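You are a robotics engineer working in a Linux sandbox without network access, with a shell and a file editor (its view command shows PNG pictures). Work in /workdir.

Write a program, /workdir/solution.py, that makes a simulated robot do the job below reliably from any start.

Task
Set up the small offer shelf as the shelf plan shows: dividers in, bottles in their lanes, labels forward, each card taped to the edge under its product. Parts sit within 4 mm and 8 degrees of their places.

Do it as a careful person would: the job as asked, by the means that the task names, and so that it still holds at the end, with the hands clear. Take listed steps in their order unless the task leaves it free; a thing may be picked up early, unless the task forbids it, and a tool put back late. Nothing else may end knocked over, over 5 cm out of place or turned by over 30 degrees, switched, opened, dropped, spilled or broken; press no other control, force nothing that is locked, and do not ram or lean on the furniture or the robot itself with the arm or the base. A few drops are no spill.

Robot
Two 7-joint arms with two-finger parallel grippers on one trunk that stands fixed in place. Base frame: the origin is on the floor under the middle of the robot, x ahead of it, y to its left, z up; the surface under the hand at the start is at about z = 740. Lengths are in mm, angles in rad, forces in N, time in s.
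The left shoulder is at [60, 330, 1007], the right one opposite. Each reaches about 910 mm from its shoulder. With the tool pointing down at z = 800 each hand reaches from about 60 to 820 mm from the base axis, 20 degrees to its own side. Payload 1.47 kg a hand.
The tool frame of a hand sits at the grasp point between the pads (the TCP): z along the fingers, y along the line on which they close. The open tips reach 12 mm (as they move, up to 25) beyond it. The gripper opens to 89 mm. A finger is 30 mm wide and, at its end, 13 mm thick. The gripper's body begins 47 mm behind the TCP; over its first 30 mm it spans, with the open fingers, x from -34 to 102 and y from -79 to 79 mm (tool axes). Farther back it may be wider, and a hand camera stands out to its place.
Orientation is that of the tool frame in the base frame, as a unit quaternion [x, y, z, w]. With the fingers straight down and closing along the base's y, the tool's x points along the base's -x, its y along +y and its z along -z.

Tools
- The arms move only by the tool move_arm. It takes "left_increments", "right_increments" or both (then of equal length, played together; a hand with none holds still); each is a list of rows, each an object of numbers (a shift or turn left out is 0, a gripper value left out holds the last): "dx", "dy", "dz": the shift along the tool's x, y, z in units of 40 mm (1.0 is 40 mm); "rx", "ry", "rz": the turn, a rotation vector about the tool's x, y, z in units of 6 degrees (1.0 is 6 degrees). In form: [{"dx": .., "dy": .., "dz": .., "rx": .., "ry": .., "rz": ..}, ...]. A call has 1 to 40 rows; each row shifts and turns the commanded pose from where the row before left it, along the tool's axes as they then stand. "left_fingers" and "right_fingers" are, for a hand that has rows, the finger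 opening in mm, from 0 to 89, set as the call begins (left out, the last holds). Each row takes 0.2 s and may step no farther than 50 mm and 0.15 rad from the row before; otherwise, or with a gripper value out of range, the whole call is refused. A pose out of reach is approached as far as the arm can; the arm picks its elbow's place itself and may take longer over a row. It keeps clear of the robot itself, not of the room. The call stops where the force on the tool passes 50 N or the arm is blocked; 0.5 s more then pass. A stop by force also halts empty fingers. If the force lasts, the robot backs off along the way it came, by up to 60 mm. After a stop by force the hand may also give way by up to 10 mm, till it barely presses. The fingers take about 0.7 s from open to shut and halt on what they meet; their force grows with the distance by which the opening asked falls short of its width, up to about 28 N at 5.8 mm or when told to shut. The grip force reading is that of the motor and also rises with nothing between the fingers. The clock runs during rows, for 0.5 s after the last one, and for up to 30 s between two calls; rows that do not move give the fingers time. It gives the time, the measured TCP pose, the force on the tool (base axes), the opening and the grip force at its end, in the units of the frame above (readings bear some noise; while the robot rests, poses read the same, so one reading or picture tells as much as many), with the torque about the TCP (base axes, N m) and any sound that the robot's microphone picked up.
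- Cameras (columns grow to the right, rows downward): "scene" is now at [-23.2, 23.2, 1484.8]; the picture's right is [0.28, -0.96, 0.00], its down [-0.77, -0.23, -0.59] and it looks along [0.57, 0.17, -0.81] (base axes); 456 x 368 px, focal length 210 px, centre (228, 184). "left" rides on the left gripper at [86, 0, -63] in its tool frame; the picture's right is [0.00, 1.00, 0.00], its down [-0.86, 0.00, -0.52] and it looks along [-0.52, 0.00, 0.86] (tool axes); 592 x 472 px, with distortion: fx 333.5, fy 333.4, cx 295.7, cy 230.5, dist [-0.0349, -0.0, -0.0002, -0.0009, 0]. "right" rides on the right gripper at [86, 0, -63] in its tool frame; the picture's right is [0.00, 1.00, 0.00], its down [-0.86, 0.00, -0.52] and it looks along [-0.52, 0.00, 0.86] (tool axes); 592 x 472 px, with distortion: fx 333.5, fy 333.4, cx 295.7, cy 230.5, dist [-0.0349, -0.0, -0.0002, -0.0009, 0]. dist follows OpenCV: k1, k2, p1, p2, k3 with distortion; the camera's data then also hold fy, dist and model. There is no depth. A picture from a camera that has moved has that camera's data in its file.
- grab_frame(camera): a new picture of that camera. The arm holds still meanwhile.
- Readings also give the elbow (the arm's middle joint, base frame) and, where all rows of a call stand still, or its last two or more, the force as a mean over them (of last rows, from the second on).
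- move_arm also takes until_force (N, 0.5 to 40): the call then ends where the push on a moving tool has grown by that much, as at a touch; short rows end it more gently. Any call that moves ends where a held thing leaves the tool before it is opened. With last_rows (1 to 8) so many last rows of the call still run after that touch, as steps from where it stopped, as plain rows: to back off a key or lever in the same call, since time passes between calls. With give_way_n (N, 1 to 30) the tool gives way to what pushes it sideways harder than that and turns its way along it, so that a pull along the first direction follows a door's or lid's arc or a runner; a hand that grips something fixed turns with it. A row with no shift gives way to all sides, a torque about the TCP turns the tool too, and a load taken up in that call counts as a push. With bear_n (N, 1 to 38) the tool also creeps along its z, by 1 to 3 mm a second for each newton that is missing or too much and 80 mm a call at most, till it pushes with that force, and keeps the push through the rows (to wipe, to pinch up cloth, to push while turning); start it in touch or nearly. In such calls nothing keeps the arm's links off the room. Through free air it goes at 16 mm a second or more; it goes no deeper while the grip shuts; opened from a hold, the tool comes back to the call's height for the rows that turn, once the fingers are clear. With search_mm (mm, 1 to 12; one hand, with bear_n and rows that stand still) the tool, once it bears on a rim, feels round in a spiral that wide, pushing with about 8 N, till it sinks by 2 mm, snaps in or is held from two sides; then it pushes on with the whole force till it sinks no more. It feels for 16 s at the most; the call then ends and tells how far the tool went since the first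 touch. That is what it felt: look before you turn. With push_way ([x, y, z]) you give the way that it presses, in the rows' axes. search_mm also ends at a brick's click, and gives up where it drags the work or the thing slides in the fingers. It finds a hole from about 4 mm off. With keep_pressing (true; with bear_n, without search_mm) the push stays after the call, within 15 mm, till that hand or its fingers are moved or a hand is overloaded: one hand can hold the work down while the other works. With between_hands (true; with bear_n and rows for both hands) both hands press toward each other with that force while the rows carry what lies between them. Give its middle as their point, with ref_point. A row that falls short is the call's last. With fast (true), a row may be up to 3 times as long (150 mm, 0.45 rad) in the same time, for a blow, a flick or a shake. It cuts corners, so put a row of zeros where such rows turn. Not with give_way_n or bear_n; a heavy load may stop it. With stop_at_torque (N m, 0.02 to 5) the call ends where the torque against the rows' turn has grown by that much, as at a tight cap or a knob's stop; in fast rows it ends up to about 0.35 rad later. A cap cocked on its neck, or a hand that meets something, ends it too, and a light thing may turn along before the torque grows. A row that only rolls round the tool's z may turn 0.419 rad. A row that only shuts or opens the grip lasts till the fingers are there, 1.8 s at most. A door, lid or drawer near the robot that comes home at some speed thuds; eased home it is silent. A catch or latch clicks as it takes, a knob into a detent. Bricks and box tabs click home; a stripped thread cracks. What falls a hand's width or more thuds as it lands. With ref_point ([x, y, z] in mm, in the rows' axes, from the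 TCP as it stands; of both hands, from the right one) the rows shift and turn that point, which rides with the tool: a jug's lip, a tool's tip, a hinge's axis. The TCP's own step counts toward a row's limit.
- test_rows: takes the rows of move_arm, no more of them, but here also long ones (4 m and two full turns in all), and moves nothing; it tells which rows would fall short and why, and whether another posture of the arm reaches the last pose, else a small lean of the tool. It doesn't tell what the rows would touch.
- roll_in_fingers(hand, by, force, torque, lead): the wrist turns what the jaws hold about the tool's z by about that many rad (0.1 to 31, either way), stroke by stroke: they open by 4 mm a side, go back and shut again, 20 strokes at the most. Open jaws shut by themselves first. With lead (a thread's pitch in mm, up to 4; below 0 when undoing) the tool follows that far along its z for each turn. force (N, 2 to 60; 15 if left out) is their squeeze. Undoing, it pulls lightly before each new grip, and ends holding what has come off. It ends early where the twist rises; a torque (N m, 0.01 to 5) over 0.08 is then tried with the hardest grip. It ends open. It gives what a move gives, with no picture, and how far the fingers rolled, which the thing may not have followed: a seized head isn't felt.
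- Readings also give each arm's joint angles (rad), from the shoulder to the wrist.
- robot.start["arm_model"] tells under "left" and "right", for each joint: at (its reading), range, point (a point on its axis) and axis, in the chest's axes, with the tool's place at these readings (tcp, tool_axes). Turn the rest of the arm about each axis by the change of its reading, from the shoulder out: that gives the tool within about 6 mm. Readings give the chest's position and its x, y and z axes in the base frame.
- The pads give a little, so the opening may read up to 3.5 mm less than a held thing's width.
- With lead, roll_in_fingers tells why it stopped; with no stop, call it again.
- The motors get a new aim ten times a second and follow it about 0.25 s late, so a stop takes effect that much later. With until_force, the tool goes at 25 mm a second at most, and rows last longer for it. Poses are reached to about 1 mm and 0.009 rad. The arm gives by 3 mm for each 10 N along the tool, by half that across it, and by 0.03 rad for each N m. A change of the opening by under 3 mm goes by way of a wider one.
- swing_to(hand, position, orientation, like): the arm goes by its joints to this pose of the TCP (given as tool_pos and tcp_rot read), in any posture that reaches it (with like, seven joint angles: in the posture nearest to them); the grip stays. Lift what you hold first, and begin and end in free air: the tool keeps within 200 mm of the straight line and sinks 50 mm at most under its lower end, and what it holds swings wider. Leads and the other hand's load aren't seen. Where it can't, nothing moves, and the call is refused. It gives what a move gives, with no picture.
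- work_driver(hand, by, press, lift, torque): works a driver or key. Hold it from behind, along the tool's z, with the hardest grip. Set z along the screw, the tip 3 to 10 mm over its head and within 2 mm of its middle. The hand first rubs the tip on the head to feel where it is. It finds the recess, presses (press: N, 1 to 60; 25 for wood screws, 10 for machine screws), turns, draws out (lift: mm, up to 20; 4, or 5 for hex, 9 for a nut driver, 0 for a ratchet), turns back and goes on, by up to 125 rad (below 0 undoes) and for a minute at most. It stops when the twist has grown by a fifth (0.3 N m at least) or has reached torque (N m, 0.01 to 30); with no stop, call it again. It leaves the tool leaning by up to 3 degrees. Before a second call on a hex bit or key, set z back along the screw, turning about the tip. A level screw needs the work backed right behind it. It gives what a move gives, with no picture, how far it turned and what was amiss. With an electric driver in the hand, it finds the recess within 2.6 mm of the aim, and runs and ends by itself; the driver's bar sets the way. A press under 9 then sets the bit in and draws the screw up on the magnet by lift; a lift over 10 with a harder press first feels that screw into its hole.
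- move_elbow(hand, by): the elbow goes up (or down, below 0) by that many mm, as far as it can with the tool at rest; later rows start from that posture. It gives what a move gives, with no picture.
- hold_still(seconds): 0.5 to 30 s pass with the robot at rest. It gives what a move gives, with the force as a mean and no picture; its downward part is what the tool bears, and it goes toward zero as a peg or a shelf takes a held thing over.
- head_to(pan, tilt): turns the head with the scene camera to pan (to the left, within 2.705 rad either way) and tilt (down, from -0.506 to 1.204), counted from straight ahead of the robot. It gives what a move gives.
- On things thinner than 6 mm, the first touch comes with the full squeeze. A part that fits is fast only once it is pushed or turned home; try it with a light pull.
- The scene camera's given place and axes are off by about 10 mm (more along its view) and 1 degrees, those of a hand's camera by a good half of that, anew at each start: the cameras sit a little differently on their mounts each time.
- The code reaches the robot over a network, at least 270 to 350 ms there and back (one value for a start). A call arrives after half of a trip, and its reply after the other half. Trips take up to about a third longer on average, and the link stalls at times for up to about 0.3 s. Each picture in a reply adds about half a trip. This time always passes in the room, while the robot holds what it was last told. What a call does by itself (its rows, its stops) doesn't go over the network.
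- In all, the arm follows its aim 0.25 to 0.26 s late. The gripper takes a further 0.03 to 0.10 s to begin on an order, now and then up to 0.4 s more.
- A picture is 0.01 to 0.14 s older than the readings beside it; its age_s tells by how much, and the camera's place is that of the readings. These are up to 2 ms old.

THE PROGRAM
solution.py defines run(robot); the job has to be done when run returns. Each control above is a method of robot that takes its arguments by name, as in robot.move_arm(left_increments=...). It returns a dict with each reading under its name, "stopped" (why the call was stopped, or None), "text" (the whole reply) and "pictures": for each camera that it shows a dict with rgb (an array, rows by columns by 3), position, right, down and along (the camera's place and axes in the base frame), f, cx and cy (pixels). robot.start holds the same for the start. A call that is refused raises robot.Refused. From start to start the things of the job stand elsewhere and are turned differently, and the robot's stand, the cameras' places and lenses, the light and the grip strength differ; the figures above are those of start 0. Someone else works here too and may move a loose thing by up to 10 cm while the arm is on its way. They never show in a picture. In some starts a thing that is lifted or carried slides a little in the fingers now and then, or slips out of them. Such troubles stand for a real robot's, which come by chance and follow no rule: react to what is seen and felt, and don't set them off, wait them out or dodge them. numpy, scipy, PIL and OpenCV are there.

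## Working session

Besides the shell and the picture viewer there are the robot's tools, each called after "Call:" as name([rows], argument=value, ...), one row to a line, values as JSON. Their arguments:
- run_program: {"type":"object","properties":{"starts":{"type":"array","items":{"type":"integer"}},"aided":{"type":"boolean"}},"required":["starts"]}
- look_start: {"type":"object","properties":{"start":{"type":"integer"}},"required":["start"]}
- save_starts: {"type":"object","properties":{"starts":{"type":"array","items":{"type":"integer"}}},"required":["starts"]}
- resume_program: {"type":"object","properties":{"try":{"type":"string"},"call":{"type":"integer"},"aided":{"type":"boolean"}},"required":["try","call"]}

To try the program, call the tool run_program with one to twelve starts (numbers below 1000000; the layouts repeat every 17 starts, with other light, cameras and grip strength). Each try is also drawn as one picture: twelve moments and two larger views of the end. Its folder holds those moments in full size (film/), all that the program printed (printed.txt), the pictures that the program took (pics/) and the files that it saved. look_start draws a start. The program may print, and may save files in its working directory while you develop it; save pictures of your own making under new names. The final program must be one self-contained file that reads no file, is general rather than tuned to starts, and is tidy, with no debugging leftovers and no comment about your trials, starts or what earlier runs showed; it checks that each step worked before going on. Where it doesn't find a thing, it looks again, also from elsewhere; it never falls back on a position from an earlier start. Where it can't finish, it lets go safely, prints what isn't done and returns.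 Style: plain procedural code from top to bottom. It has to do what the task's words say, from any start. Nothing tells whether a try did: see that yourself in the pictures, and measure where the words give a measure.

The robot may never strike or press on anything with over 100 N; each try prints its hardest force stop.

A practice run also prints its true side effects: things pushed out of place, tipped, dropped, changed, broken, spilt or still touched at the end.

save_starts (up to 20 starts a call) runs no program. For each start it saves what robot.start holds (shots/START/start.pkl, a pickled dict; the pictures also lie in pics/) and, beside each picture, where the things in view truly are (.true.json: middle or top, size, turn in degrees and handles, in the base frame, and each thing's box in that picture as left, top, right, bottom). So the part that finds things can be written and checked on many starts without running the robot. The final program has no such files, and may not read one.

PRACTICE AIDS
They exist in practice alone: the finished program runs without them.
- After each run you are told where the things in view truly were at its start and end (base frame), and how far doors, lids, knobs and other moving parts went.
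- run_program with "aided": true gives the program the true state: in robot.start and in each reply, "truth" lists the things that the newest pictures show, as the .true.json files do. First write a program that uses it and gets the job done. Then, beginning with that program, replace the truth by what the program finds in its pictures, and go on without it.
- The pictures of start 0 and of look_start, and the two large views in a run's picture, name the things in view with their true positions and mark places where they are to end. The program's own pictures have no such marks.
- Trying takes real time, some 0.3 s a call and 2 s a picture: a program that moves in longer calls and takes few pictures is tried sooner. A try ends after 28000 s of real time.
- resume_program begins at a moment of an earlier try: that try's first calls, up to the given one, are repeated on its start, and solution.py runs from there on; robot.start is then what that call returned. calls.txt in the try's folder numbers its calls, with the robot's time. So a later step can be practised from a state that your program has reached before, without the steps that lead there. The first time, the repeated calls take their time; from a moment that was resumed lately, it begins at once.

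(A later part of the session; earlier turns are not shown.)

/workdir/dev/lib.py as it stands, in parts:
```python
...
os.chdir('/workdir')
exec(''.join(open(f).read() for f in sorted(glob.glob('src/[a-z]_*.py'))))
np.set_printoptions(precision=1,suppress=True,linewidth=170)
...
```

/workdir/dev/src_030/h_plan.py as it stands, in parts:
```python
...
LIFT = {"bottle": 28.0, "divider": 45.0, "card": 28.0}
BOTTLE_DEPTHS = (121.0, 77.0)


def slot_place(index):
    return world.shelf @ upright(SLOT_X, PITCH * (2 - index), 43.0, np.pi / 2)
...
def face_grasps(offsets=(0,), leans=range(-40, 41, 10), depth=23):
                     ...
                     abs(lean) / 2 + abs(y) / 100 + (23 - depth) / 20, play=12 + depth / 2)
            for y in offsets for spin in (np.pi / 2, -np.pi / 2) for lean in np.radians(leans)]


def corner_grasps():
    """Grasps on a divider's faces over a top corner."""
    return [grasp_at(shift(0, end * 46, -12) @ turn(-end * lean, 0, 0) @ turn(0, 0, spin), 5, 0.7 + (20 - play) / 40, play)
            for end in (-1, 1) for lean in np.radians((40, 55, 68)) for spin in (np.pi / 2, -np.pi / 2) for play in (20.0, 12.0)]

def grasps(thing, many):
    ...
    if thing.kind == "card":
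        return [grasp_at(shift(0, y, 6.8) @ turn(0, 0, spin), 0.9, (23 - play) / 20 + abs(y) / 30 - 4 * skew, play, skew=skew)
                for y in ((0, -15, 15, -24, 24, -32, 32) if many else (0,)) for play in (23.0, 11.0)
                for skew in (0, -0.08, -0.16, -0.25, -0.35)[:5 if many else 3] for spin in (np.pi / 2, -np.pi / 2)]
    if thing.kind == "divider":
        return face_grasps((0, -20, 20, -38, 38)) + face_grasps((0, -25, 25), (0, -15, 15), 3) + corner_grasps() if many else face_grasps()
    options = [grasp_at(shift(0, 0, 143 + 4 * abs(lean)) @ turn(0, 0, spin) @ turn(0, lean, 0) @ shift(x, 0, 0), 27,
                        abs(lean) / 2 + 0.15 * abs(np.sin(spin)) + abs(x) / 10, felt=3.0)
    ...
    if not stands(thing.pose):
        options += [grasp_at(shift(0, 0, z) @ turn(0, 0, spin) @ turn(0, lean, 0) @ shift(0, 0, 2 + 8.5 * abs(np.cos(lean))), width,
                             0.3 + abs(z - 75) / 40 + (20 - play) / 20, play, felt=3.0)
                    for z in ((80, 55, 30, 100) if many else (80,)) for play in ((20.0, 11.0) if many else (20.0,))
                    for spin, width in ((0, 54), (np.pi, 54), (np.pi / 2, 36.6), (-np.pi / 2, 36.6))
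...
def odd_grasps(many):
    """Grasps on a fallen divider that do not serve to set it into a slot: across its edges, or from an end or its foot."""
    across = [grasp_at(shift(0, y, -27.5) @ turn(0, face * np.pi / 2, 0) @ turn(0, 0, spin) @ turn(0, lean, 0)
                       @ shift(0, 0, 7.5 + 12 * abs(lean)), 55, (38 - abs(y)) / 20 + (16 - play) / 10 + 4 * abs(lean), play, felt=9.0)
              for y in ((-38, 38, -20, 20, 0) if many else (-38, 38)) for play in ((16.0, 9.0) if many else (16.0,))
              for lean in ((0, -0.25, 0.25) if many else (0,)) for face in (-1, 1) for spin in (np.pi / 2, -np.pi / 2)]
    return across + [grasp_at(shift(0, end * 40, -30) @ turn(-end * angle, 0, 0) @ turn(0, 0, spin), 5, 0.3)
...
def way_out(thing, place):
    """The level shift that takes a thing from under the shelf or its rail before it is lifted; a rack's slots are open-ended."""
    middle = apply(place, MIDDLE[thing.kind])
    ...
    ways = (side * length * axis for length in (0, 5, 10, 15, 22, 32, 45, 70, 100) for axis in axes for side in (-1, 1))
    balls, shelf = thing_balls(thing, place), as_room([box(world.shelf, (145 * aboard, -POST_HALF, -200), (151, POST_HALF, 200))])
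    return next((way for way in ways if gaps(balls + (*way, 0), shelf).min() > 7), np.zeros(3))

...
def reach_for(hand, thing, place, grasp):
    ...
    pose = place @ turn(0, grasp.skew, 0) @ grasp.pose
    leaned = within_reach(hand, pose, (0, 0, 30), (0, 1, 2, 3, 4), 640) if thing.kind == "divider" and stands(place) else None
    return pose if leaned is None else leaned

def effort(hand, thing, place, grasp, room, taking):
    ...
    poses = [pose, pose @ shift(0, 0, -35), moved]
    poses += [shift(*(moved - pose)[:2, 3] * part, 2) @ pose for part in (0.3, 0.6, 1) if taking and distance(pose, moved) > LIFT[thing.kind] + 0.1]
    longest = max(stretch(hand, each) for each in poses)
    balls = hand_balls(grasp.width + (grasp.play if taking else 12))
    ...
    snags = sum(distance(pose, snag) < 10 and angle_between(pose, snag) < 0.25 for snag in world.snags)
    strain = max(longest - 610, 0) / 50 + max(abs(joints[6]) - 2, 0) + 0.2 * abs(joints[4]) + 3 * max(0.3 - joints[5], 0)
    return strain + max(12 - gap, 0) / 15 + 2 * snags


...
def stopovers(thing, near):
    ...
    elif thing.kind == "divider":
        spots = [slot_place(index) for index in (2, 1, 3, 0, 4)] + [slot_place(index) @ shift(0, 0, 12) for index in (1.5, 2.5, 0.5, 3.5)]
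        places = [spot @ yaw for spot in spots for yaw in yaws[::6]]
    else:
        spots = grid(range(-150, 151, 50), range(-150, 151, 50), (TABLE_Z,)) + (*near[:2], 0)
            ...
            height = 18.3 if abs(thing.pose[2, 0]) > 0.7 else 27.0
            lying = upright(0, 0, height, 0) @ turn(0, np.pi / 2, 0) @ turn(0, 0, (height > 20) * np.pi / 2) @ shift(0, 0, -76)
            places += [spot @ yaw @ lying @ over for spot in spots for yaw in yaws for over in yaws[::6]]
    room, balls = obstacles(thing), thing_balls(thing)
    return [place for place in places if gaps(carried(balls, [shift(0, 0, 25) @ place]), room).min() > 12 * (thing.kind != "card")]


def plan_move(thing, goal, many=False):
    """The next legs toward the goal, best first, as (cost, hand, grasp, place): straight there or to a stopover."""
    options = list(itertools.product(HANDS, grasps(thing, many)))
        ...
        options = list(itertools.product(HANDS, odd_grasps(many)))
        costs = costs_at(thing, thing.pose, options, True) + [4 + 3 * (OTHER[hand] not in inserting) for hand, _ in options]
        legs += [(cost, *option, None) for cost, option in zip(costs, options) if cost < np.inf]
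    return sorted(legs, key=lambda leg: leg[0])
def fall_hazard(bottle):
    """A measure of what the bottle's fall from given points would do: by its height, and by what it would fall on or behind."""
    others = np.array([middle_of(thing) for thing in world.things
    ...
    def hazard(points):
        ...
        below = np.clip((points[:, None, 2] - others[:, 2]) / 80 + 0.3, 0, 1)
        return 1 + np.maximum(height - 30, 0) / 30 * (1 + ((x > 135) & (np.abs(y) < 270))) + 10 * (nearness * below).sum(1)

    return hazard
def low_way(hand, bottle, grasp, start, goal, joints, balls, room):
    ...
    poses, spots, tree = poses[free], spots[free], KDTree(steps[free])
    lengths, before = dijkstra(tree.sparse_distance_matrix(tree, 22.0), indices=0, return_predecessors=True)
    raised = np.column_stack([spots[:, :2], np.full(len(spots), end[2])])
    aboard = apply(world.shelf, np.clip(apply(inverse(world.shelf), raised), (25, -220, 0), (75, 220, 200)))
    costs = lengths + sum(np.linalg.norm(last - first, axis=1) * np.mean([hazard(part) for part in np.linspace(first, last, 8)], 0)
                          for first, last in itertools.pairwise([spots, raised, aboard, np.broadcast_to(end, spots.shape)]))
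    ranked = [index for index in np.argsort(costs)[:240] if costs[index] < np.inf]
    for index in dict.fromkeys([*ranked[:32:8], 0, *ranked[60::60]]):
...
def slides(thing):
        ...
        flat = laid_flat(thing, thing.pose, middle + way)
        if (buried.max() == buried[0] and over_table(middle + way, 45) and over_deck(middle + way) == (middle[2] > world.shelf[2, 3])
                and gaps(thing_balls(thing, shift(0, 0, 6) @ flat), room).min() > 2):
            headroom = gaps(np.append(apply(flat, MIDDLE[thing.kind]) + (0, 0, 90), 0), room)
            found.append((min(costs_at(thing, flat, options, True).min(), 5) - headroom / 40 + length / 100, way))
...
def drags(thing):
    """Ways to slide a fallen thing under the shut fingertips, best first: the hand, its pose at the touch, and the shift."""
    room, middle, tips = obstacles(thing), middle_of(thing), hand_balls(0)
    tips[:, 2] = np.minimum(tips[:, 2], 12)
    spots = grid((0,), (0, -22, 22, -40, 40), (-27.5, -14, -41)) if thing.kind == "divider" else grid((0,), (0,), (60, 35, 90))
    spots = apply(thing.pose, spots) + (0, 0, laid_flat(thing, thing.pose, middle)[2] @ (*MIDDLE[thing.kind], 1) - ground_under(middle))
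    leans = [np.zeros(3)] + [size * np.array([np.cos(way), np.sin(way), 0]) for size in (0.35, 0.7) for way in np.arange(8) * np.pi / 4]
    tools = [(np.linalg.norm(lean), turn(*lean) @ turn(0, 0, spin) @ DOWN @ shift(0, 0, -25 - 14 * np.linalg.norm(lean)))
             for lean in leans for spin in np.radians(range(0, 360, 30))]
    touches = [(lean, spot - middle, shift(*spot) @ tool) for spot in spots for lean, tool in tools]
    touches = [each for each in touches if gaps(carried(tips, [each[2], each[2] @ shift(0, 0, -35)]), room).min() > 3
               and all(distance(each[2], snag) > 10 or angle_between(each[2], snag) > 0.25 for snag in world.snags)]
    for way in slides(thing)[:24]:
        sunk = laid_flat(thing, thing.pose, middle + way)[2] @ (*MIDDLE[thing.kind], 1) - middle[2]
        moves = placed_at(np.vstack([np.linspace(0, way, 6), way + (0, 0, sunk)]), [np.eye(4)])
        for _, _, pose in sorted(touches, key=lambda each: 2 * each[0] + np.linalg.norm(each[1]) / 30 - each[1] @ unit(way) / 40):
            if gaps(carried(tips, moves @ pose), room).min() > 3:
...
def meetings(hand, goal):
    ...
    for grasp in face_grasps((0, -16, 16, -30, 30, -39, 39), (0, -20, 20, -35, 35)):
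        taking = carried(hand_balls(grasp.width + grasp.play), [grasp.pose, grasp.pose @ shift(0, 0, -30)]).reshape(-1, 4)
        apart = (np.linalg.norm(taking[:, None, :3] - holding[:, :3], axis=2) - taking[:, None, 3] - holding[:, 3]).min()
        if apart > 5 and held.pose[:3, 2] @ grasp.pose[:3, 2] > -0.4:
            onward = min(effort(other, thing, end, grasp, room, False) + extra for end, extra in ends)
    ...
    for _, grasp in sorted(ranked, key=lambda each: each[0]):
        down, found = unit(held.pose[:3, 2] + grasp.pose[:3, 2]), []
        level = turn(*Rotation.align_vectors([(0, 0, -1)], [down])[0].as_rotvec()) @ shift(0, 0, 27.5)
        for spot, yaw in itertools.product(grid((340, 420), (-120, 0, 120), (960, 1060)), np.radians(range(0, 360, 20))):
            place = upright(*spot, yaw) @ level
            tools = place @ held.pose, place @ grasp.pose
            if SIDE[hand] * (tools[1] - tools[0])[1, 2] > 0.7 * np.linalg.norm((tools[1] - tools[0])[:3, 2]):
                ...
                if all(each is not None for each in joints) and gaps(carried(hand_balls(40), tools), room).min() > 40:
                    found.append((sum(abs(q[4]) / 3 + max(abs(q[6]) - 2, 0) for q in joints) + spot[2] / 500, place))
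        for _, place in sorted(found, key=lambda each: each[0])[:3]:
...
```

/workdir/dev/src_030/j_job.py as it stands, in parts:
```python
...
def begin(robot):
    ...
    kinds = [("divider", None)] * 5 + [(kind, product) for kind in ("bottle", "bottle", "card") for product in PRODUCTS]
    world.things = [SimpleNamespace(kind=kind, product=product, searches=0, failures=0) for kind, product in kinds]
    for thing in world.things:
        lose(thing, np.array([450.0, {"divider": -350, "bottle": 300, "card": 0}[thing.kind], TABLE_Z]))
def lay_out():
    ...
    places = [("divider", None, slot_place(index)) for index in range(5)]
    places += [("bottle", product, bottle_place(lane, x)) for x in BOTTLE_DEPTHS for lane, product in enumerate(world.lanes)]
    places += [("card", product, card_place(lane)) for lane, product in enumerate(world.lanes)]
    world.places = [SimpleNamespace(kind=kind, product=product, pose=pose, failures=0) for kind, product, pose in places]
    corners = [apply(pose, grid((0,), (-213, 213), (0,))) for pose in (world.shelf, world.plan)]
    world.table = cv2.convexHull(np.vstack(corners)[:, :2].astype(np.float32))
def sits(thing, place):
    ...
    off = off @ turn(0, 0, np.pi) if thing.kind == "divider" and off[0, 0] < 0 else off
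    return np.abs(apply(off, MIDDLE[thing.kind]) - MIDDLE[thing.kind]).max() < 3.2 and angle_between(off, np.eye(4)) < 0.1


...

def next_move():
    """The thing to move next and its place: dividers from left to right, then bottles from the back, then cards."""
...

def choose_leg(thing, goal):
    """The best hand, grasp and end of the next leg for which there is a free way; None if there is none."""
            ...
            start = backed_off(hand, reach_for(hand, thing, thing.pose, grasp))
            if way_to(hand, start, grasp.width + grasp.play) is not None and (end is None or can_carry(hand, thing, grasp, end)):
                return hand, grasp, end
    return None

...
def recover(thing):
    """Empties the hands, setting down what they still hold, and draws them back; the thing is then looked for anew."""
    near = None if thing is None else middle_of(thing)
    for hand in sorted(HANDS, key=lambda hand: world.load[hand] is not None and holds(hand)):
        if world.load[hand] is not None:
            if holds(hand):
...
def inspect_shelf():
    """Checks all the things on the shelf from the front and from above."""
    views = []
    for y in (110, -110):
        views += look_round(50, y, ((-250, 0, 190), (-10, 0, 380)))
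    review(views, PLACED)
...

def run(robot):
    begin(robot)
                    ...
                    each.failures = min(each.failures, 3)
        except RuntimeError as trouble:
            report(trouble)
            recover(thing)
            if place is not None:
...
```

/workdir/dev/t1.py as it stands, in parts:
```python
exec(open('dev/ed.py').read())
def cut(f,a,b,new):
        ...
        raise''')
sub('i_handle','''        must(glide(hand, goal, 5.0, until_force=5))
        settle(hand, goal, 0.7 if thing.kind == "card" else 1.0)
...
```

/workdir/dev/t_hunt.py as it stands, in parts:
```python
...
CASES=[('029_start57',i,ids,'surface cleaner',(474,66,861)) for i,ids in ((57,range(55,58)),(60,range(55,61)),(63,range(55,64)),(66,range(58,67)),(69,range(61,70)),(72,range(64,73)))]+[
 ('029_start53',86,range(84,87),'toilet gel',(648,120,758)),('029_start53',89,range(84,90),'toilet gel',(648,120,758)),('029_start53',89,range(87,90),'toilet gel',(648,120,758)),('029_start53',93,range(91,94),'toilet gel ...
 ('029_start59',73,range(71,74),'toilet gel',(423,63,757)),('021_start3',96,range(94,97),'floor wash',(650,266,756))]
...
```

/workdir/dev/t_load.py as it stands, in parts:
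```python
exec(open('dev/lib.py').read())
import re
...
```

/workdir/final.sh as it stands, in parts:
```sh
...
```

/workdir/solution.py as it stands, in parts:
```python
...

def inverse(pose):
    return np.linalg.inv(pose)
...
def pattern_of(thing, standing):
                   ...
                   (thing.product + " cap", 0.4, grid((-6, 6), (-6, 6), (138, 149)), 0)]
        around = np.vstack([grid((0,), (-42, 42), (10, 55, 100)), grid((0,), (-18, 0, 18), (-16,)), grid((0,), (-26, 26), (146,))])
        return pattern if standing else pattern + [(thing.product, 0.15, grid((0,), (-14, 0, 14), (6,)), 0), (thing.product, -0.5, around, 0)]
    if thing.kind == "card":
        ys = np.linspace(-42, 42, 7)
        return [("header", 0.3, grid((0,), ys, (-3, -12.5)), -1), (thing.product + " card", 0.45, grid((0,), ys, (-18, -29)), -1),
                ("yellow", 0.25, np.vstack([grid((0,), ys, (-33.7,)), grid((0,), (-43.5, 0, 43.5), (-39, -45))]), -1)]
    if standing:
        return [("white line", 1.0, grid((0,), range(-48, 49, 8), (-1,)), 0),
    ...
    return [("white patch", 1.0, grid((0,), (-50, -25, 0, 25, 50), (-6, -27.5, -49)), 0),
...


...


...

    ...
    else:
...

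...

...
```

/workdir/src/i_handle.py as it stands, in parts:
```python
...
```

```bash
cd /workdir; export OMP_NUM_THREADS=1 OPENBLAS_NUM_THREADS=1; cat runs/026_start42/printed.txt | cut -c1-150; python3 - <<'E'
exec(open('dev/ed.py').read())
G='g_hunt'
sub(G,'''        around = np.vstack([grid((0,), (-42, 42), (10, 55, 100)), grid((0,), (-18, 0, 18), (-16,)), grid((0,), (-26, 26), (146,))])
        return pattern if standing else pattern + [(thing.product, 0.15, grid((0,), (-14, 0, 14), (6,)), 0), (thing.product, -0.5, around, 0)]
    if thing.kind == "card":
        ys = np.linspace(-42, 42, 7)
        return [("header", 0.3, grid((0,), ys, (-3, -12.5)), -1), (thing.product + " card", 0.45, grid((0,), ys, (-18, -29)), -1),
                ("yellow", 0.25, np.vstack([grid((0,), ys, (-33.7,)), grid((0,), (-43.5, 0, 43.5), (-39, -45))]), -1)]
    if standing:
        return [("white line", 1.0, grid((0,), range(-48, 49, 8), (-1,)), 0),
                ("white line", -0.5, np.vstack([grid((0,), (-70, -62, 62, 70), (-1,)), grid((-9, 9), (-30, 0, 30), (2,))]), 0)]
    return [("white patch", 1.0, grid((0,), (-50, -25, 0, 25, 50), (-6, -27.5, -49)), 0),
            ("white patch", -0.8, np.vstack([grid((0,), (-64, 64), (-8, -27, -47)), grid((0,), (-40, 0, 40), (9, -64))]), 0)]
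''','''        if standing:
            return pattern
        around = np.vstack([grid((0,), (-42, 42), (10, 55, 100)), grid((0,), (-18, 0, 18), (-16,)),
                            grid((0,), (-26, 26), (146,))])
        return pattern + [(thing.product, 0.15, grid((0,), (-14, 0, 14), (6,)), 0), (thing.product, -0.5, around, 0)]
    if thing.kind == "card":
        ys = np.linspace(-42, 42, 7)
        return [("header", 0.3, grid((0,), ys, (-3, -12.5)), -1),
                (thing.product + " card", 0.45, grid((0,), ys, (-18, -29)), -1),
                ("yellow", 0.25, np.vstack([grid((0,), ys, (-33.7,)), grid((0,), (-43.5, 0, 43.5), (-39, -45))]), -1)]
    if standing:
        around = np.vstack([grid((0,), (-70, -62, 62, 70), (-1,)), grid((-9, 9), (-30, 0, 30), (2,))])
        return [("white line", 1.0, grid((0,), range(-48, 49, 8), (-1,)), 0), ("white line", -0.5, around, 0)]
    around = np.vstack([grid((0,), (-64, 64), (-8, -27, -47)), grid((0,), (-40, 0, 40), (9, -64))])
    return [("white patch", 1.0, grid((0,), range(-50, 51, 25), (-6, -27.5, -49)), 0), ("white patch", -0.8, around, 0)]
''')
sub(G,'''    pose = turn(*Rotation.align_vectors([(0, 0, 1)], [pose[:3, axis] * np.copysign(1, pose[2, axis])])[0].as_rotvec()) @ pose
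''','''    pose = aligned(pose[:3, axis] * np.copysign(1, pose[2, axis]), (0, 0, 1)) @ pose
''')
sub('a_base','''def inverse(pose):''','''def aligned(way, wanted):
    """The least turn that takes the way to the wanted one."""
    return turn(*Rotation.align_vectors([wanted], [way])[0].as_rotvec())


def inverse(pose):''')
sub(G,'''            flat = laid_flat(thing, max(poses, key=lambda each: abs(each[2, 0])), apply(pose, (0, 0, 60))) @ shift(0, 0, 16)
            poses += [flat @ shift(0, 0, along) for along in (0, -9, 9)]
''','''            flat = laid_flat(thing, max(poses, key=lambda each: abs(each[2, 0])), apply(pose, (0, 0, 60)))
            poses += [flat @ shift(0, 0, along) for along in (16, 7, 25)]
''')
sub(G,'''def hunt(thing, views, standing):
    """Searches the views for the thing, standing as things do at the start or lying anyhow. Gives a fit or None."""
    pattern, thin = pattern_of(thing, standing), standing and thing.kind != "bottle"
    spots = apply(world.shelf, grid(range(-330, 480, 4 if thin else 8), range(-760, 560, 4 if thin else 8), (0,)))
    spots[:, 2] = ground_under(spots)
    core, yaws = pattern[0][2].mean(0), [turn(0, 0, yaw) for yaw in np.radians(range(0, 360, 10 if thin else 20))]
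    if standing:
        spots[:, 2] += core[2] + np.where(over_deck(spots), *(levels[0] for levels in LEVELS[thing.kind][::-1]))
        attitudes, spread = np.array(yaws), np.array([2.5, 6, 0, 0, 0, 0.06] if thin else [4, 4, 0, 0, 0, 0.5])
    else:
        spots = np.vstack([spots + (0, 0, height) for height in ((20, 45, 70) if thing.kind == "bottle" else (3, 22, 42, 62))])
        spots = np.vstack([spots, apply(world.shelf, grid(range(-57, 0, 8), range(-230, 231, 5), (-10, 0, 10, 20)))])
        tilts = [turn(0, tilt, 0) for tilt in (1.57, 1.9, 1.15, 0.7, 0.3, 0)] + [turn(0, 1.57, 0) @ turn(0, 0, 0.5), turn(1.57, 0, 0)]
        attitudes, spread = np.array([yaw @ tilt for yaw in yaws for tilt in tilts]), np.array([5, 5, 5, 0.12, 0.12, 0.12])
''','''def whereabouts(thing, core, standing):
    """The spots at which the core, a point of the thing, may be; the thing's attitudes; and the steps between them."""
    thin = standing and thing.kind != "bottle"
    spots = apply(world.shelf, grid(range(-330, 480, 4 if thin else 8), range(-760, 560, 4 if thin else 8), (0,)))
    spots[:, 2] = ground_under(spots)
    yaws = [turn(0, 0, yaw) for yaw in np.radians(range(0, 360, 10 if thin else 20))]
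    if standing:
        spots[:, 2] += core[2] + np.where(over_deck(spots), *(levels[0] for levels in LEVELS[thing.kind][::-1]))
        return spots, np.array(yaws), np.array([2.5, 6, 0, 0, 0, 0.06] if thin else [4, 4, 0, 0, 0, 0.5])
    heights = (20, 45, 70) if thing.kind == "bottle" else (3, 22, 42, 62)
    overhanging = apply(world.shelf, grid(range(-57, 0, 8), range(-230, 231, 5), (-10, 0, 10, 20)))
    tilts = [turn(0, tilt, 0) for tilt in (1.57, 1.9, 1.15, 0.7, 0.3, 0)]
    tilts += [turn(0, 1.57, 0) @ turn(0, 0, 0.5), turn(1.57, 0, 0)]
    return (np.vstack([spots + (0, 0, height) for height in heights] + [overhanging]),
            np.array([yaw @ tilt for yaw in yaws for tilt in tilts]), np.array([5, 5, 5, 0.12, 0.12, 0.12]))


def hunt(thing, views, standing):
    """Searches the views for the thing, standing upright or lying anyhow. Gives a fit or None."""
    pattern = pattern_of(thing, standing)
    core = pattern[0][2].mean(0)
    spots, attitudes, spread = whereabouts(thing, core, standing)
''')
sub(G,'''    """1 if the coloured label is on the front of a bottle at that pose, -1 if it is on its back, 0 if the view does not tell.
''','''    """1 if a bottle at that pose has its coloured label in front, -1 if behind, 0 if the view does not tell.
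''')
sub(G,'''    """Turns the bottle's frame so that its front is the side with the coloured label, if the view tells which that is."""''',
'''    """Turns the bottle's frame so that its front is the side with the coloured label, if the view tells that."""''')
sub(G,'''    """Looks closely at a thing's face before it is moved: is it the right card, which way does a bottle's label point?"""''',
'''    """Looks closely at a thing's face before it is moved: is it the right card, which way does the label point?"""''')
sub(G,'''            new = look_round(x, y, apply(turn(0, 0, np.ceil(things[0].searches) - 1), ((-170, 0, 230), (30, 110, 300), (30, -110, 300))))
''','''            new = look_round(x, y, apply(turn(0, 0, np.ceil(things[0].searches) - 1), eyes))
''')
sub(G,'''    views = []
    try:
        for x, y in [near] + spots:''','''    views, eyes = [], ((-170, 0, 230), (30, 110, 300), (30, -110, 300))
    try:
        for x, y in [near] + spots:''')
sub(G,'''            for eye, target, roll in (((50, 80, 340), (70, 60, 0), 0), ((50, 130, 230), (75, 110, 0), -side * 1.7),
                                      ((50, 130, 230), (75, 110, 0), side * 1.7), ((-70, 90, 300), (210, 20, 30), None)):
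                view = look(hand, on_shelf(eye[0] + offset, side * eye[1], eye[2]), on_shelf(target[0], side * target[1], target[2]), roll)
''','''            for eye, target, roll in (((50 + offset, side * 80, 340), (70, side * 60, 0), 0),
                                      ((50 + offset, side * 130, 230), (75, side * 110, 0), -side * 1.7),
                                      ((50 + offset, side * 130, 230), (75, side * 110, 0), side * 1.7),
                                      ((-70 + offset, side * 90, 300), (210, side * 20, 30), None)):
                view = look(hand, on_shelf(*eye), on_shelf(*target), roll)
''')
sub(G,'''    bottles, dividers, cards = ([thing for thing in world.things if thing.kind == kind] for kind in ("bottle", "divider", "card"))
''','''    bottles, dividers, cards = ([thing for thing in world.things if thing.kind == kind]
                                for kind in ("bottle", "divider", "card"))
''')
sub(G,'''        play_of = slack_of(thing, thing.pose) if slack is None else slack[thing.kind]
        fit = best_fit(thing, views, guesses, play_of, lead=0.08, reaches=(5, 3, 2, 2))''','''        leeway = slack_of(thing, thing.pose) if slack is None else slack[thing.kind]
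        fit = best_fit(thing, views, guesses, leeway, lead=0.08, reaches=(5, 3, 2, 2))''')

H='h_plan'
sub(H,'''BOTTLE_DEPTHS = (121.0, 77.0)
''','''BOTTLE_DEPTHS = (121.0, 77.0)
# The two turns of the hand with which its fingers close across a plate.
ACROSS = (np.pi / 2, -np.pi / 2)
''')
s=open('src/h_plan.py').read().replace('for spin in (np.pi / 2, -np.pi / 2)','for spin in ACROSS'); open('src/h_plan.py','w').write(s)
sub(H,'''    return [grasp_at(shift(0, end * 46, -12) @ turn(-end * lean, 0, 0) @ turn(0, 0, spin), 5, 0.7 + (20 - play) / 40, play)
''','''    return [grasp_at(shift(0, end * 46, -12) @ turn(-end * lean, 0, 0) @ turn(0, 0, spin), 5, 1.2 - play / 40, play)
''')
sub(H,'''        return [grasp_at(shift(0, y, 6.8) @ turn(0, 0, spin), 0.9, (23 - play) / 20 + abs(y) / 30 - 4 * skew, play, skew=skew)
''','''        return [grasp_at(shift(0, y, 6.8) @ turn(0, 0, spin), 0.9,
                         (23 - play) / 20 + abs(y) / 30 - 4 * skew, play, skew=skew)
''')
sub(H,'''    if thing.kind == "divider":
        return face_grasps((0, -20, 20, -38, 38)) + face_grasps((0, -25, 25), (0, -15, 15), 3) + corner_grasps() if many else face_grasps()
''','''    if thing.kind == "divider" and many:
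        return face_grasps((0, -20, 20, -38, 38)) + face_grasps((0, -25, 25), (0, -15, 15), 3) + corner_grasps()
    if thing.kind == "divider":
        return face_grasps()
''')
sub(H,'''        options += [grasp_at(shift(0, 0, z) @ turn(0, 0, spin) @ turn(0, lean, 0) @ shift(0, 0, 2 + 8.5 * abs(np.cos(lean))), width,
                             0.3 + abs(z - 75) / 40 + (20 - play) / 20, play, felt=3.0)
''','''        options += [grasp_at(upright(0, 0, z, spin) @ turn(0, lean, 0) @ shift(0, 0, 2 + 8.5 * abs(np.cos(lean))),
                             width, 0.3 + abs(z - 75) / 40 + (20 - play) / 20, play, felt=3.0)
''')
sub(H,'''    """Grasps on a fallen divider that do not serve to set it into a slot: across its edges, or from an end or its foot."""''',
'''    """Grasps on a fallen divider that do not serve to set it into a slot: across its edges, from an end or its foot."""''')
sub(H,'''                       @ shift(0, 0, 7.5 + 12 * abs(lean)), 55, (38 - abs(y)) / 20 + (16 - play) / 10 + 4 * abs(lean), play, felt=9.0)
''','''                       @ shift(0, 0, 7.5 + 12 * abs(lean)), 55,
                       (38 - abs(y)) / 20 + (16 - play) / 10 + 4 * abs(lean), play, felt=9.0)
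''')
sub(H,'''    """The level shift that takes a thing from under the shelf or its rail before it is lifted; a rack's slots are open-ended."""''',
'''    """The level shift that takes a thing from under the shelf or its rail; in a rack, that is along its open slot."""''')
sub(H,'''    balls, shelf = thing_balls(thing, place), as_room([box(world.shelf, (145 * aboard, -POST_HALF, -200), (151, POST_HALF, 200))])
''','''    balls = thing_balls(thing, place)
    shelf = as_room([box(world.shelf, (145 * aboard, -POST_HALF, -200), (151, POST_HALF, 200))])
''')
sub(H,'''    leaned = within_reach(hand, pose, (0, 0, 30), (0, 1, 2, 3, 4), 640) if thing.kind == "divider" and stands(place) else None
''','''    leaned = within_reach(hand, pose, (0, 0, 30), range(5), 640) if thing.kind == "divider" and stands(place) else None
''')
sub(H,'''    poses += [shift(*(moved - pose)[:2, 3] * part, 2) @ pose for part in (0.3, 0.6, 1) if taking and distance(pose, moved) > LIFT[thing.kind] + 0.1]
''','''    if taking and distance(pose, moved) > LIFT[thing.kind] + 0.1:
        poses += [shift(*(moved - pose)[:2, 3] * part, 2) @ pose for part in (0.3, 0.6, 1)]
''')
sub(H,'''    strain = max(longest - 610, 0) / 50 + max(abs(joints[6]) - 2, 0) + 0.2 * abs(joints[4]) + 3 * max(0.3 - joints[5], 0)
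    return strain + max(12 - gap, 0) / 15 + 2 * snags
''','''    strain = max(abs(joints[6]) - 2, 0) + 0.2 * abs(joints[4]) + 3 * max(0.3 - joints[5], 0)
    return strain + max(longest - 610, 0) / 50 + max(12 - gap, 0) / 15 + 2 * snags
''')
sub(H,'''        spots = [slot_place(index) for index in (2, 1, 3, 0, 4)] + [slot_place(index) @ shift(0, 0, 12) for index in (1.5, 2.5, 0.5, 3.5)]
''','''        spots = [slot_place(index) for index in (2, 1, 3, 0, 4)]
        spots += [slot_place(index) @ shift(0, 0, 12) for index in (1.5, 2.5, 0.5, 3.5)]
''')
sub(H,'''            lying = upright(0, 0, height, 0) @ turn(0, np.pi / 2, 0) @ turn(0, 0, (height > 20) * np.pi / 2) @ shift(0, 0, -76)
''','''            lying = shift(0, 0, height) @ turn(0, np.pi / 2, 0) @ upright(0, 0, -76, (height > 20) * np.pi / 2)
''')
sub(H,'''    room, balls = obstacles(thing), thing_balls(thing)
    return [place for place in places if gaps(carried(balls, [shift(0, 0, 25) @ place]), room).min() > 12 * (thing.kind != "card")]
''','''    room, balls, least = obstacles(thing), thing_balls(thing), 0 if thing.kind == "card" else 12
    return [place for place in places if gaps(carried(balls, [shift(0, 0, 25) @ place]), room).min() > least]
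''')
sub(H,'''        costs = costs_at(thing, thing.pose, options, True) + [4 + 3 * (OTHER[hand] not in inserting) for hand, _ in options]
''','''        passing = [4 if OTHER[hand] in inserting else 7 for hand, _ in options]
        costs = costs_at(thing, thing.pose, options, True) + passing
''')
sub(H,'''    """The next legs toward the goal, best first, as (cost, hand, grasp, place): straight there or to a stopover."""''',
'''    """The next legs toward the goal, best first, as (cost, hand, grasp, end).

    The end is the goal, or a stopover, or None for passing the thing to the other hand.
    """''')
sub(H,'''    """A measure of what the bottle's fall from given points would do: by its height, and by what it would fall on or behind."""''',
'''    """A measure of the harm in the bottle's fall from given points: by its height, and what it falls on or behind."""''')
sub(H,'''        return 1 + np.maximum(height - 30, 0) / 30 * (1 + ((x > 135) & (np.abs(y) < 270))) + 10 * (nearness * below).sum(1)
''','''        behind = (x > 135) & (np.abs(y) < 270)
        return 1 + np.maximum(height - 30, 0) / 30 * (1 + behind) + 10 * (nearness * below).sum(1)
''')
sub(H,'''    costs = lengths + sum(np.linalg.norm(last - first, axis=1) * np.mean([hazard(part) for part in np.linspace(first, last, 8)], 0)
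                          for first, last in itertools.pairwise([spots, raised, aboard, np.broadcast_to(end, spots.shape)]))
''','''    for first, last in itertools.pairwise([spots, raised, aboard, np.broadcast_to(end, spots.shape)]):
        costs += np.linalg.norm(last - first, axis=1) * np.mean(list(map(hazard, np.linspace(first, last, 8))), 0)
''')
sub(H,'''    lengths, before = dijkstra(''','''    costs, before = dijkstra(''')
sub(H,'''        if (buried.max() == buried[0] and over_table(middle + way, 45) and over_deck(middle + way) == (middle[2] > world.shelf[2, 3])
                and gaps(thing_balls(thing, shift(0, 0, 6) @ flat), room).min() > 2):
''','''        carried_on = over_table(middle + way, 45) and over_deck(middle + way) == (middle[2] > world.shelf[2, 3])
        if carried_on and buried.max() == buried[0] and gaps(thing_balls(thing, shift(0, 0, 6) @ flat), room).min() > 2:
'''.replace('carried_on','borne'))
sub(H,'''    """Ways to slide a fallen thing under the shut fingertips, best first: the hand, its pose at the touch, and the shift."""''',
'''    """Ways to slide a fallen thing under the shut fingertips, best first: the hand, its pose on it, and the shift."""''')
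sub(H,'''    spots = grid((0,), (0, -22, 22, -40, 40), (-27.5, -14, -41)) if thing.kind == "divider" else grid((0,), (0,), (60, 35, 90))
    spots = apply(thing.pose, spots) + (0, 0, laid_flat(thing, thing.pose, middle)[2] @ (*MIDDLE[thing.kind], 1) - ground_under(middle))
    leans = [np.zeros(3)] + [size * np.array([np.cos(way), np.sin(way), 0]) for size in (0.35, 0.7) for way in np.arange(8) * np.pi / 4]
    tools = [(np.linalg.norm(lean), turn(*lean) @ turn(0, 0, spin) @ DOWN @ shift(0, 0, -25 - 14 * np.linalg.norm(lean)))
             for lean in leans for spin in np.radians(range(0, 360, 30))]
    touches = [(lean, spot - middle, shift(*spot) @ tool) for spot in spots for lean, tool in tools]
''','''    ys, zs = ((0, -22, 22, -40, 40), (-27.5, -14, -41)) if thing.kind == "divider" else ((0,), (60, 35, 90))
    upper_face = apply(laid_flat(thing, thing.pose, middle), MIDDLE[thing.kind])[2] - ground_under(middle)
    spots = apply(thing.pose, grid((0,), ys, zs)) + (0, 0, upper_face)
    leans = [(0, 0), *itertools.product((0.35, 0.7), np.radians(range(0, 360, 45)))]
    tools = [(lean, turn(lean * np.cos(way), lean * np.sin(way), 0) @ upright(0, 0, 25 + 14 * lean, spin) @ DOWN)
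             for lean, way in leans for spin in np.radians(range(0, 360, 30))]
    touches = [(2 * lean + np.linalg.norm(spot - middle) / 30, spot - middle, shift(*spot) @ tool)
               for spot in spots for lean, tool in tools]
''')
sub(H,'''        sunk = laid_flat(thing, thing.pose, middle + way)[2] @ (*MIDDLE[thing.kind], 1) - middle[2]
''','''        sunk = apply(laid_flat(thing, thing.pose, middle + way), MIDDLE[thing.kind])[2] - middle[2]
''')
sub(H,'''key=lambda each: 2 * each[0] + np.linalg.norm(each[1]) / 30 - each[1] @ unit(way) / 40):''','''key=lambda each: each[0] - each[1] @ unit(way) / 40):''')
sub(H,'''        taking = carried(hand_balls(grasp.width + grasp.play), [grasp.pose, grasp.pose @ shift(0, 0, -30)]).reshape(-1, 4)
        apart = (np.linalg.norm(taking[:, None, :3] - holding[:, :3], axis=2) - taking[:, None, 3] - holding[:, 3]).min()
''','''        taking = carried(hand_balls(grasp.width + grasp.play), [grasp.pose, grasp.pose @ shift(0, 0, -30)])[:, :, None]
        apart = (np.linalg.norm(taking[..., :3] - holding[:, :3], axis=3) - taking[..., 3] - holding[:, 3]).min()
''')
sub(H,'''        down, found = unit(held.pose[:3, 2] + grasp.pose[:3, 2]), []
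        level = turn(*Rotation.align_vectors([(0, 0, -1)], [down])[0].as_rotvec()) @ shift(0, 0, 27.5)
        for spot, yaw in itertools.product(grid((340, 420), (-120, 0, 120), (960, 1060)), np.radians(range(0, 360, 20))):
            place = upright(*spot, yaw) @ level
''','''        level, found = aligned(unit(held.pose[:3, 2] + grasp.pose[:3, 2]), (0, 0, -1)) @ shift(0, 0, 27.5), []
        for x, y, z, yaw in grid((340, 420), (-120, 0, 120), (960, 1060), np.radians(range(0, 360, 20))):
            place = upright(x, y, z, yaw) @ level
''')
sub(H,'''for q in joints) + spot[2] / 500, place))''','''for q in joints) + z / 500, place))''')

I='i_handle'
sub(I,'''    """Goes in along the fingers and shuts them on the thing at the place; the pads centre it and set it square to themselves."""''',
'''    """Goes in along the fingers and shuts them on the thing at the place; the pads centre it and set it square."""''')
sub(I,'''        settle(hand, goal @ shift(0, 0, min(-short - 1.2, 0)) if stopped else goal, 0.7 if thing.kind == "card" else 1.0)
''','''        settle(hand, goal @ shift(0, 0, min(-short - 1.2, 0) if stopped else 0), 0.7 if thing.kind == "card" else 1.0)
''')
sub(I,'''    """Slides a fallen thing that cannot be gripped out into the open, where it is looked for anew. False if it cannot."""''',
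'''    """Slides a fallen thing that cannot be gripped into the open, where it is looked for anew. False if it cannot."""''')
sub(I,'''        ways = ((way_to(hand, place @ world.grasp[hand].pose), grasp) for place, grasp in itertools.islice(meetings(hand, goal), 12))
''','''        ways = ((way_to(hand, place @ world.grasp[hand].pose), grasp)
                for place, grasp in itertools.islice(meetings(hand, goal), 12))
''')
sub(I,'''    """Takes the held thing over the roomiest spot that the hand gets to, turned as it was found, and lowers it until it touches."""''',
'''    """Takes the held thing, turned as it was found, over the roomiest spot in reach and lowers it until it touches."""''')
sub(I,'''    roomy = gaps(np.pad(spots + (0, 0, 80), ((0, 0), (0, 1))), obstacles()) - np.linalg.norm(spots - pose_of(hand)[:3, 3], axis=1) / 20
''','''    roomy = gaps(np.pad(spots + (0, 0, 80), ((0, 0), (0, 1))), obstacles())
    spots = spots[np.argsort(np.linalg.norm(spots - pose_of(hand)[:3, 3], axis=1) / 20 - roomy)]
''')
sub(I,'''    goals = (upright(*spot, yaw) @ found for spot in spots[np.argsort(-roomy)] if over_table(spot, 0) for yaw in (0, 1.6, -1.6, 3.1))
    ways = (way_to(hand, goal) for goal in itertools.islice((goal for goal in goals if easy_joints(hand, goal) is not None), 8))
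    play(hand, next(filter(None, ways), []))
''','''    goals = (upright(*spot, yaw) @ found for spot in spots if over_table(spot, 0) for yaw in (0, 1.6, -1.6, 3.1))
    ways = (way_to(hand, goal) for goal in goals if easy_joints(hand, goal) is not None)
    play(hand, next(filter(None, itertools.islice(ways, 8)), []))
''')
J='j_job'
sub(J,'''    places += [("bottle", product, bottle_place(lane, x)) for x in BOTTLE_DEPTHS for lane, product in enumerate(world.lanes)]
    places += [("card", product, card_place(lane)) for lane, product in enumerate(world.lanes)]
    world.places = [SimpleNamespace(kind=kind, product=product, pose=pose, failures=0) for kind, product, pose in places]
''','''    places += [("bottle", world.lanes[lane], bottle_place(lane, x)) for x in BOTTLE_DEPTHS for lane in range(4)]
    places += [("card", world.lanes[lane], card_place(lane)) for lane in range(4)]
    world.places = [SimpleNamespace(kind=kind, product=product, pose=pose, failures=0)
                    for kind, product, pose in places]
''')
sub(J,'''    return np.abs(apply(off, MIDDLE[thing.kind]) - MIDDLE[thing.kind]).max() < 3.2 and angle_between(off, np.eye(4)) < 0.1
''','''    miss = apply(off, MIDDLE[thing.kind]) - MIDDLE[thing.kind]
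    return np.abs(miss).max() < 3.2 and angle_between(off, np.eye(4)) < 0.1
''')
s=open('src/j_job.py').read()
a=s.index('def next_move'); b=s.index('def choose_leg')
s=s[:a]+'''def rank_of(thing, place):
    """How late the thing should be moved to the place: fallen things come first, then those that are easy to get."""
    x, y, z = apply(inverse(world.shelf), thing.pose[:3, 3])
    if thing.kind == "card":
        return -x / 100
    if thing.kind == "divider":
        seated = any(sits(thing, each) for each in world.places)
        cost = min([leg[0] for leg in plan_move(thing, place.pose)], default=20 + 500 * seated)
        return cost + 3 * seated - 30 * (z > -20 and not stands(thing.pose))
    bars_others = place.pose[0, 3] < on_shelf(100, 0, 0)[0] and any(
        each.kind == "bottle" and each.pose[1, 3] < place.pose[1, 3] - 50 for each in open_places())
    away = np.hypot(max(abs(x - 60) - 60, 0), max(abs(y) - DECK_HALF, 0))
    return 15 * bars_others - 20 * (z > -50 or not stands(thing.pose)) - 5 * (x > 150 and y < 260) + away / 100


def next_move():
    """The thing to move next and its place: dividers from left to right, then bottles from the back, then cards."""
    moves = []
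    for number, place in enumerate(world.places):
        if place.failures >= 5 or any(sits(thing, place) for thing in world.things):
            continue
        if any(place.kind != sooner.kind or place.product == sooner.product for _, _, sooner in moves):
            continue
        for thing in world.things:
            alike = thing.pose is not None and (thing.kind, thing.product) == (place.kind, place.product)
            if alike and not any(sits(thing, each) for each in world.places[:number]):
                moves.append((rank_of(thing, place) + 25 * thing.failures, thing, place))
    return min(moves, key=lambda move: move[0], default=(0, None, None))[1:]


'''+s[b:]
open('src/j_job.py','w').write(s)
sub(J,'''            if way_to(hand, start, grasp.width + grasp.play) is not None and (end is None or can_carry(hand, thing, grasp, end)):
                return hand, grasp, end
''','''            reached = way_to(hand, start, grasp.width + grasp.play) is not None
            if reached and (end is None or can_carry(hand, thing, grasp, end)):
                return hand, grasp, end
''')
sub(J,'''        except RuntimeError as trouble:
            report(trouble)
            recover(thing)''','''        except (RuntimeError, ValueError, robot.Refused) as trouble:
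            report(trouble)
            recover(thing)''')
sub(J,'''    near = None if thing is None else middle_of(thing)
    for hand in sorted''','''    near = None if thing is None else middle_of(thing)
    world.aim = {hand: pose_of(hand) if distance(aim, pose_of(hand)) > 20 else aim for hand, aim in world.aim.items()}
    for hand in sorted''')
E
./final.sh; awk 'length>120 {print FILENAME":"FNR": "$0}' src/*.py; awk 'BEGIN{b=0} /^$/{b++;next} {if(b>2||(b<2&&($0~/^(def |# ---)/)&&prev!~/^(# ---|@)/))print NR": "b" "$0; b=0; prev=$0}' solution.py
```

```text
  v44 load divider 0.81 [ 1.  2. -6.] [-1.  0. -1.]
480 s c172 v57: no way is found to move the bath cleaner bottle
1074 s c377 v123: no way is found to move the bath cleaner bottle
1081 s c379 v124: no way is found to move the bath cleaner bottle
1093 s c381 v125: no way is found to move the bath cleaner bottle
1105 s c383 v126: no way is found to move the bath cleaner bottle
1122 s c385 v127: no way is found to move the bath cleaner bottle
1137 s c387 v128: no way is found to move the bath cleaner bottle
1360 s c472 v150: the tape of the toilet gel card cannot be pressed home
1403 s c475 v151: the floor wash card is not where it was
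  v154 locate floor wash card ([491.0, -242.0, 778.0], 1)
1458 s c485 v155: the bath cleaner card is not where it was
  v158 locate bath cleaner card ([484.0, -337.0, 778.0], 1)
Not done, out of place: bath cleaner bottle
[dev] real 3569 s, cpu 722 s, calls 606, pictures 184, clock 1826
2222 solution.py
1063: 3 # ---------------------------------------------------------------- finding things
```

```bash
cd /workdir; export OMP_NUM_THREADS=1 OPENBLAS_NUM_THREADS=1; python3 - <<'E'
exec(open('dev/ed.py').read())
s=open('src/g_fit.py').read().rstrip('\n')+'\n'; open('src/g_fit.py','w').write(s)
sub('i_handle','''    must(glide(hand, ready @ shift(0, 0, -70)))
''','''    thing.pressed = True
    must(glide(hand, ready @ shift(0, 0, -70)))
''')
sub('i_handle','''    thing.views = []
    check_hold(hand)''','''    thing.views, thing.pressed = [], False
    check_hold(hand)''')
sub('j_job','''    world.things = [SimpleNamespace(kind=kind, product=product, searches=0, failures=0) for kind, product in kinds]
''','''    world.things = [SimpleNamespace(kind=kind, product=product, searches=0, failures=0, pressed=False)
                    for kind, product in kinds]
''')
sub('j_job','''def rank_of(''','''def unpressed_cards():
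    return [thing for thing in world.things
            if thing.kind == "card" and not thing.pressed and any(sits(thing, place) for place in world.places)]


def rank_of(''')
s=open('src/j_job.py').read()
a=s.index('def run(robot)')
s=s[:a]+'''def finish():
    """Takes the hands out of the way and tells how the job stands."""
    for hand in HANDS:
        poses = way_to(hand, park_pose(hand))
        if poses is not None:
            play(hand, poses)
    if world.plan is None:
        print("Not done: nothing is set up, for the shelf or its plan is not found.")
        return
    undone = [f"a {name_of(place)} is not in its place" for place in open_places()]
    undone += [f"the tape of the {name_of(card)} is not pressed home" for card in unpressed_cards()]
    print("Not done: " + "; ".join(undone) + "." if undone else "The shelf is set up.")


def run(robot):
    begin(robot)
    inspected = False
    for attempt in range(100):
        thing = place = None
        try:
            if world.plan is None:
                if attempt == 2:
                    break
                views = survey_shelf()
                lay_out()
                survey_things(views)
            if lost_things():
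                search(lost_things())
            thing, place = next_move()
            if thing is None and inspected:
                break
            inspected = thing is None
            if inspected:
                for card in unpressed_cards():
                    press_card(card, hands_by_nearness(middle_of(card)))
                inspect_shelf()
            elif not move_thing(thing, place):
                report(f"no way is found to move the {name_of(thing)}")
                thing.failures += 1
                place.failures += 1
            elif sits(thing, place):
                for each in world.places:
                    each.failures = min(each.failures, 3)
        except (RuntimeError, ValueError, robot.Refused) as trouble:
            report(trouble)
            recover(thing)
            if place is not None:
                thing.failures += 0.1
                place.failures += 1
    finish()
'''
open('src/j_job.py','w').write(s)
E
./final.sh
cat > dev/t_reg.py <<'E'
import sys
src=open('dev/lib.py').read().replace("glob.glob('src/[a-z]_*.py')","glob.glob('%s/[a-z]_*.py')"%sys.argv[1]); exec(src)
import hashlib
def H(x): return '%.3f'%float(np.sum(np.abs(np.round(np.array(x,float),2))))
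# survey
run='030_start65'; vs=at(run,13,range(2,14))
for kind in ('bottle','divider'):
    t=next(t for t in world.things if t.kind==kind); f=hunt(t,vs,True); print('hunt',kind,H(f.pose),f.share)
print(read_plan(vs[:8]),world.lanes,H(world.plan))
r=rec(fn(run,1)); keep=world.shelf; world.shelf=None; v=view_of(r); print(H(spot_shelf(v,shift(520,0,TABLE_Z+DECK_HEIGHT),(270,24)))); world.shelf=keep
# planning
for run,i in (('030_start65',17),('030_start65',75),('030_start65',160),('030_start64',49),('030_start64',53),('029_start53',89),('029_start53',93)):
    vs=at(run,i,[i-2,i-1,i])
    for t in world.things: t.pressed=False
    if world.load['left'] or world.load['right']: world.load=dict.fromkeys(HANDS)
    world.unseen=[]
    if i in (49,53,89,93):
        t=next(t for t in world.things if t.pose is None); locate(t,vs,True); print('locate',H(t.pose))
    for h in HANDS: put(h,park_pose(h))
    t,p=next_move(); legs=plan_move(t,p.pose,True); print(run,i,name_of(t),H(t.pose),H(p.pose),len(legs),H([l[0] for l in legs]))
    if legs and legs[0][3] is not None:
        c,hand,g,end=legs[0]; start=lift_off(t,t.pose)@reach_for(hand,t,t.pose,g); w=carry_way(hand,t,g,start,easy_joints(hand,start),end); print('  way',w and H(w))
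    if not stands(t.pose):
        print('  drags',[(h,H(p_),H(w)) for h,p_,w in itertools.islice(drags(t),2)], H(stopovers(t,middle_of(t))))
    if legs and legs[0][3] is None:
        hand,g=legs[0][1:3]; world.load[hand],world.grasp[hand]=t,g; print('  meet',[H(pl) for pl,_ in itertools.islice(meetings(hand,p.pose),4)])
E
(python3 dev/t_reg.py dev/src_030 > /tmp/o1 2>&1 & python3 dev/t_reg.py src > /tmp/o2 2>&1; wait); cat /tmp/o2; diff /tmp/o1 /tmp/o2 && echo same
```

```text
2239 solution.py
hunt bottle 1421.880 0.8490566037735849
hunt divider 1852.090 0.9018691588785047
True ['floor wash', 'surface cleaner', 'bath cleaner', 'toilet gel'] 1624.430
1404.400
030_start65 17 divider 1890.730 1547.700 95 167.270
  way 68398.770
030_start65 75 toilet gel bottle 1284.710 1710.090 462 860.110
  way 69529.600
030_start65 160 toilet gel card 1243.350 1595.290 116 438.880
  way 24702.440
locate 1370.460
030_start64 49 divider 1370.460 1512.460 0 0.000
  drags [('right', '1435.360', '163.920'), ('right', '1435.360', '104.100')] 0.000
locate 1469.960
030_start64 53 divider 1469.960 1512.460 28 189.680
  drags [('right', '1533.150', '36.740'), ('right', '1533.150', '75.130')] 0.000
  meet ['1598.600', '1432.280', '1512.280', '1598.600']
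locate 1462.100
029_start53 89 toilet gel bottle 1462.100 1808.540 0 0.000
  drags [('left', '1536.250', '163.920'), ('left', '1536.250', '169.700')] 193126.620
locate 1422.970
029_start53 93 toilet gel bottle 1422.970 1808.540 25 97.590
  way 54444.900
  drags [('left', '1519.460', '42.420'), ('left', '1519.460', '40.980')] 319038.040
same
```

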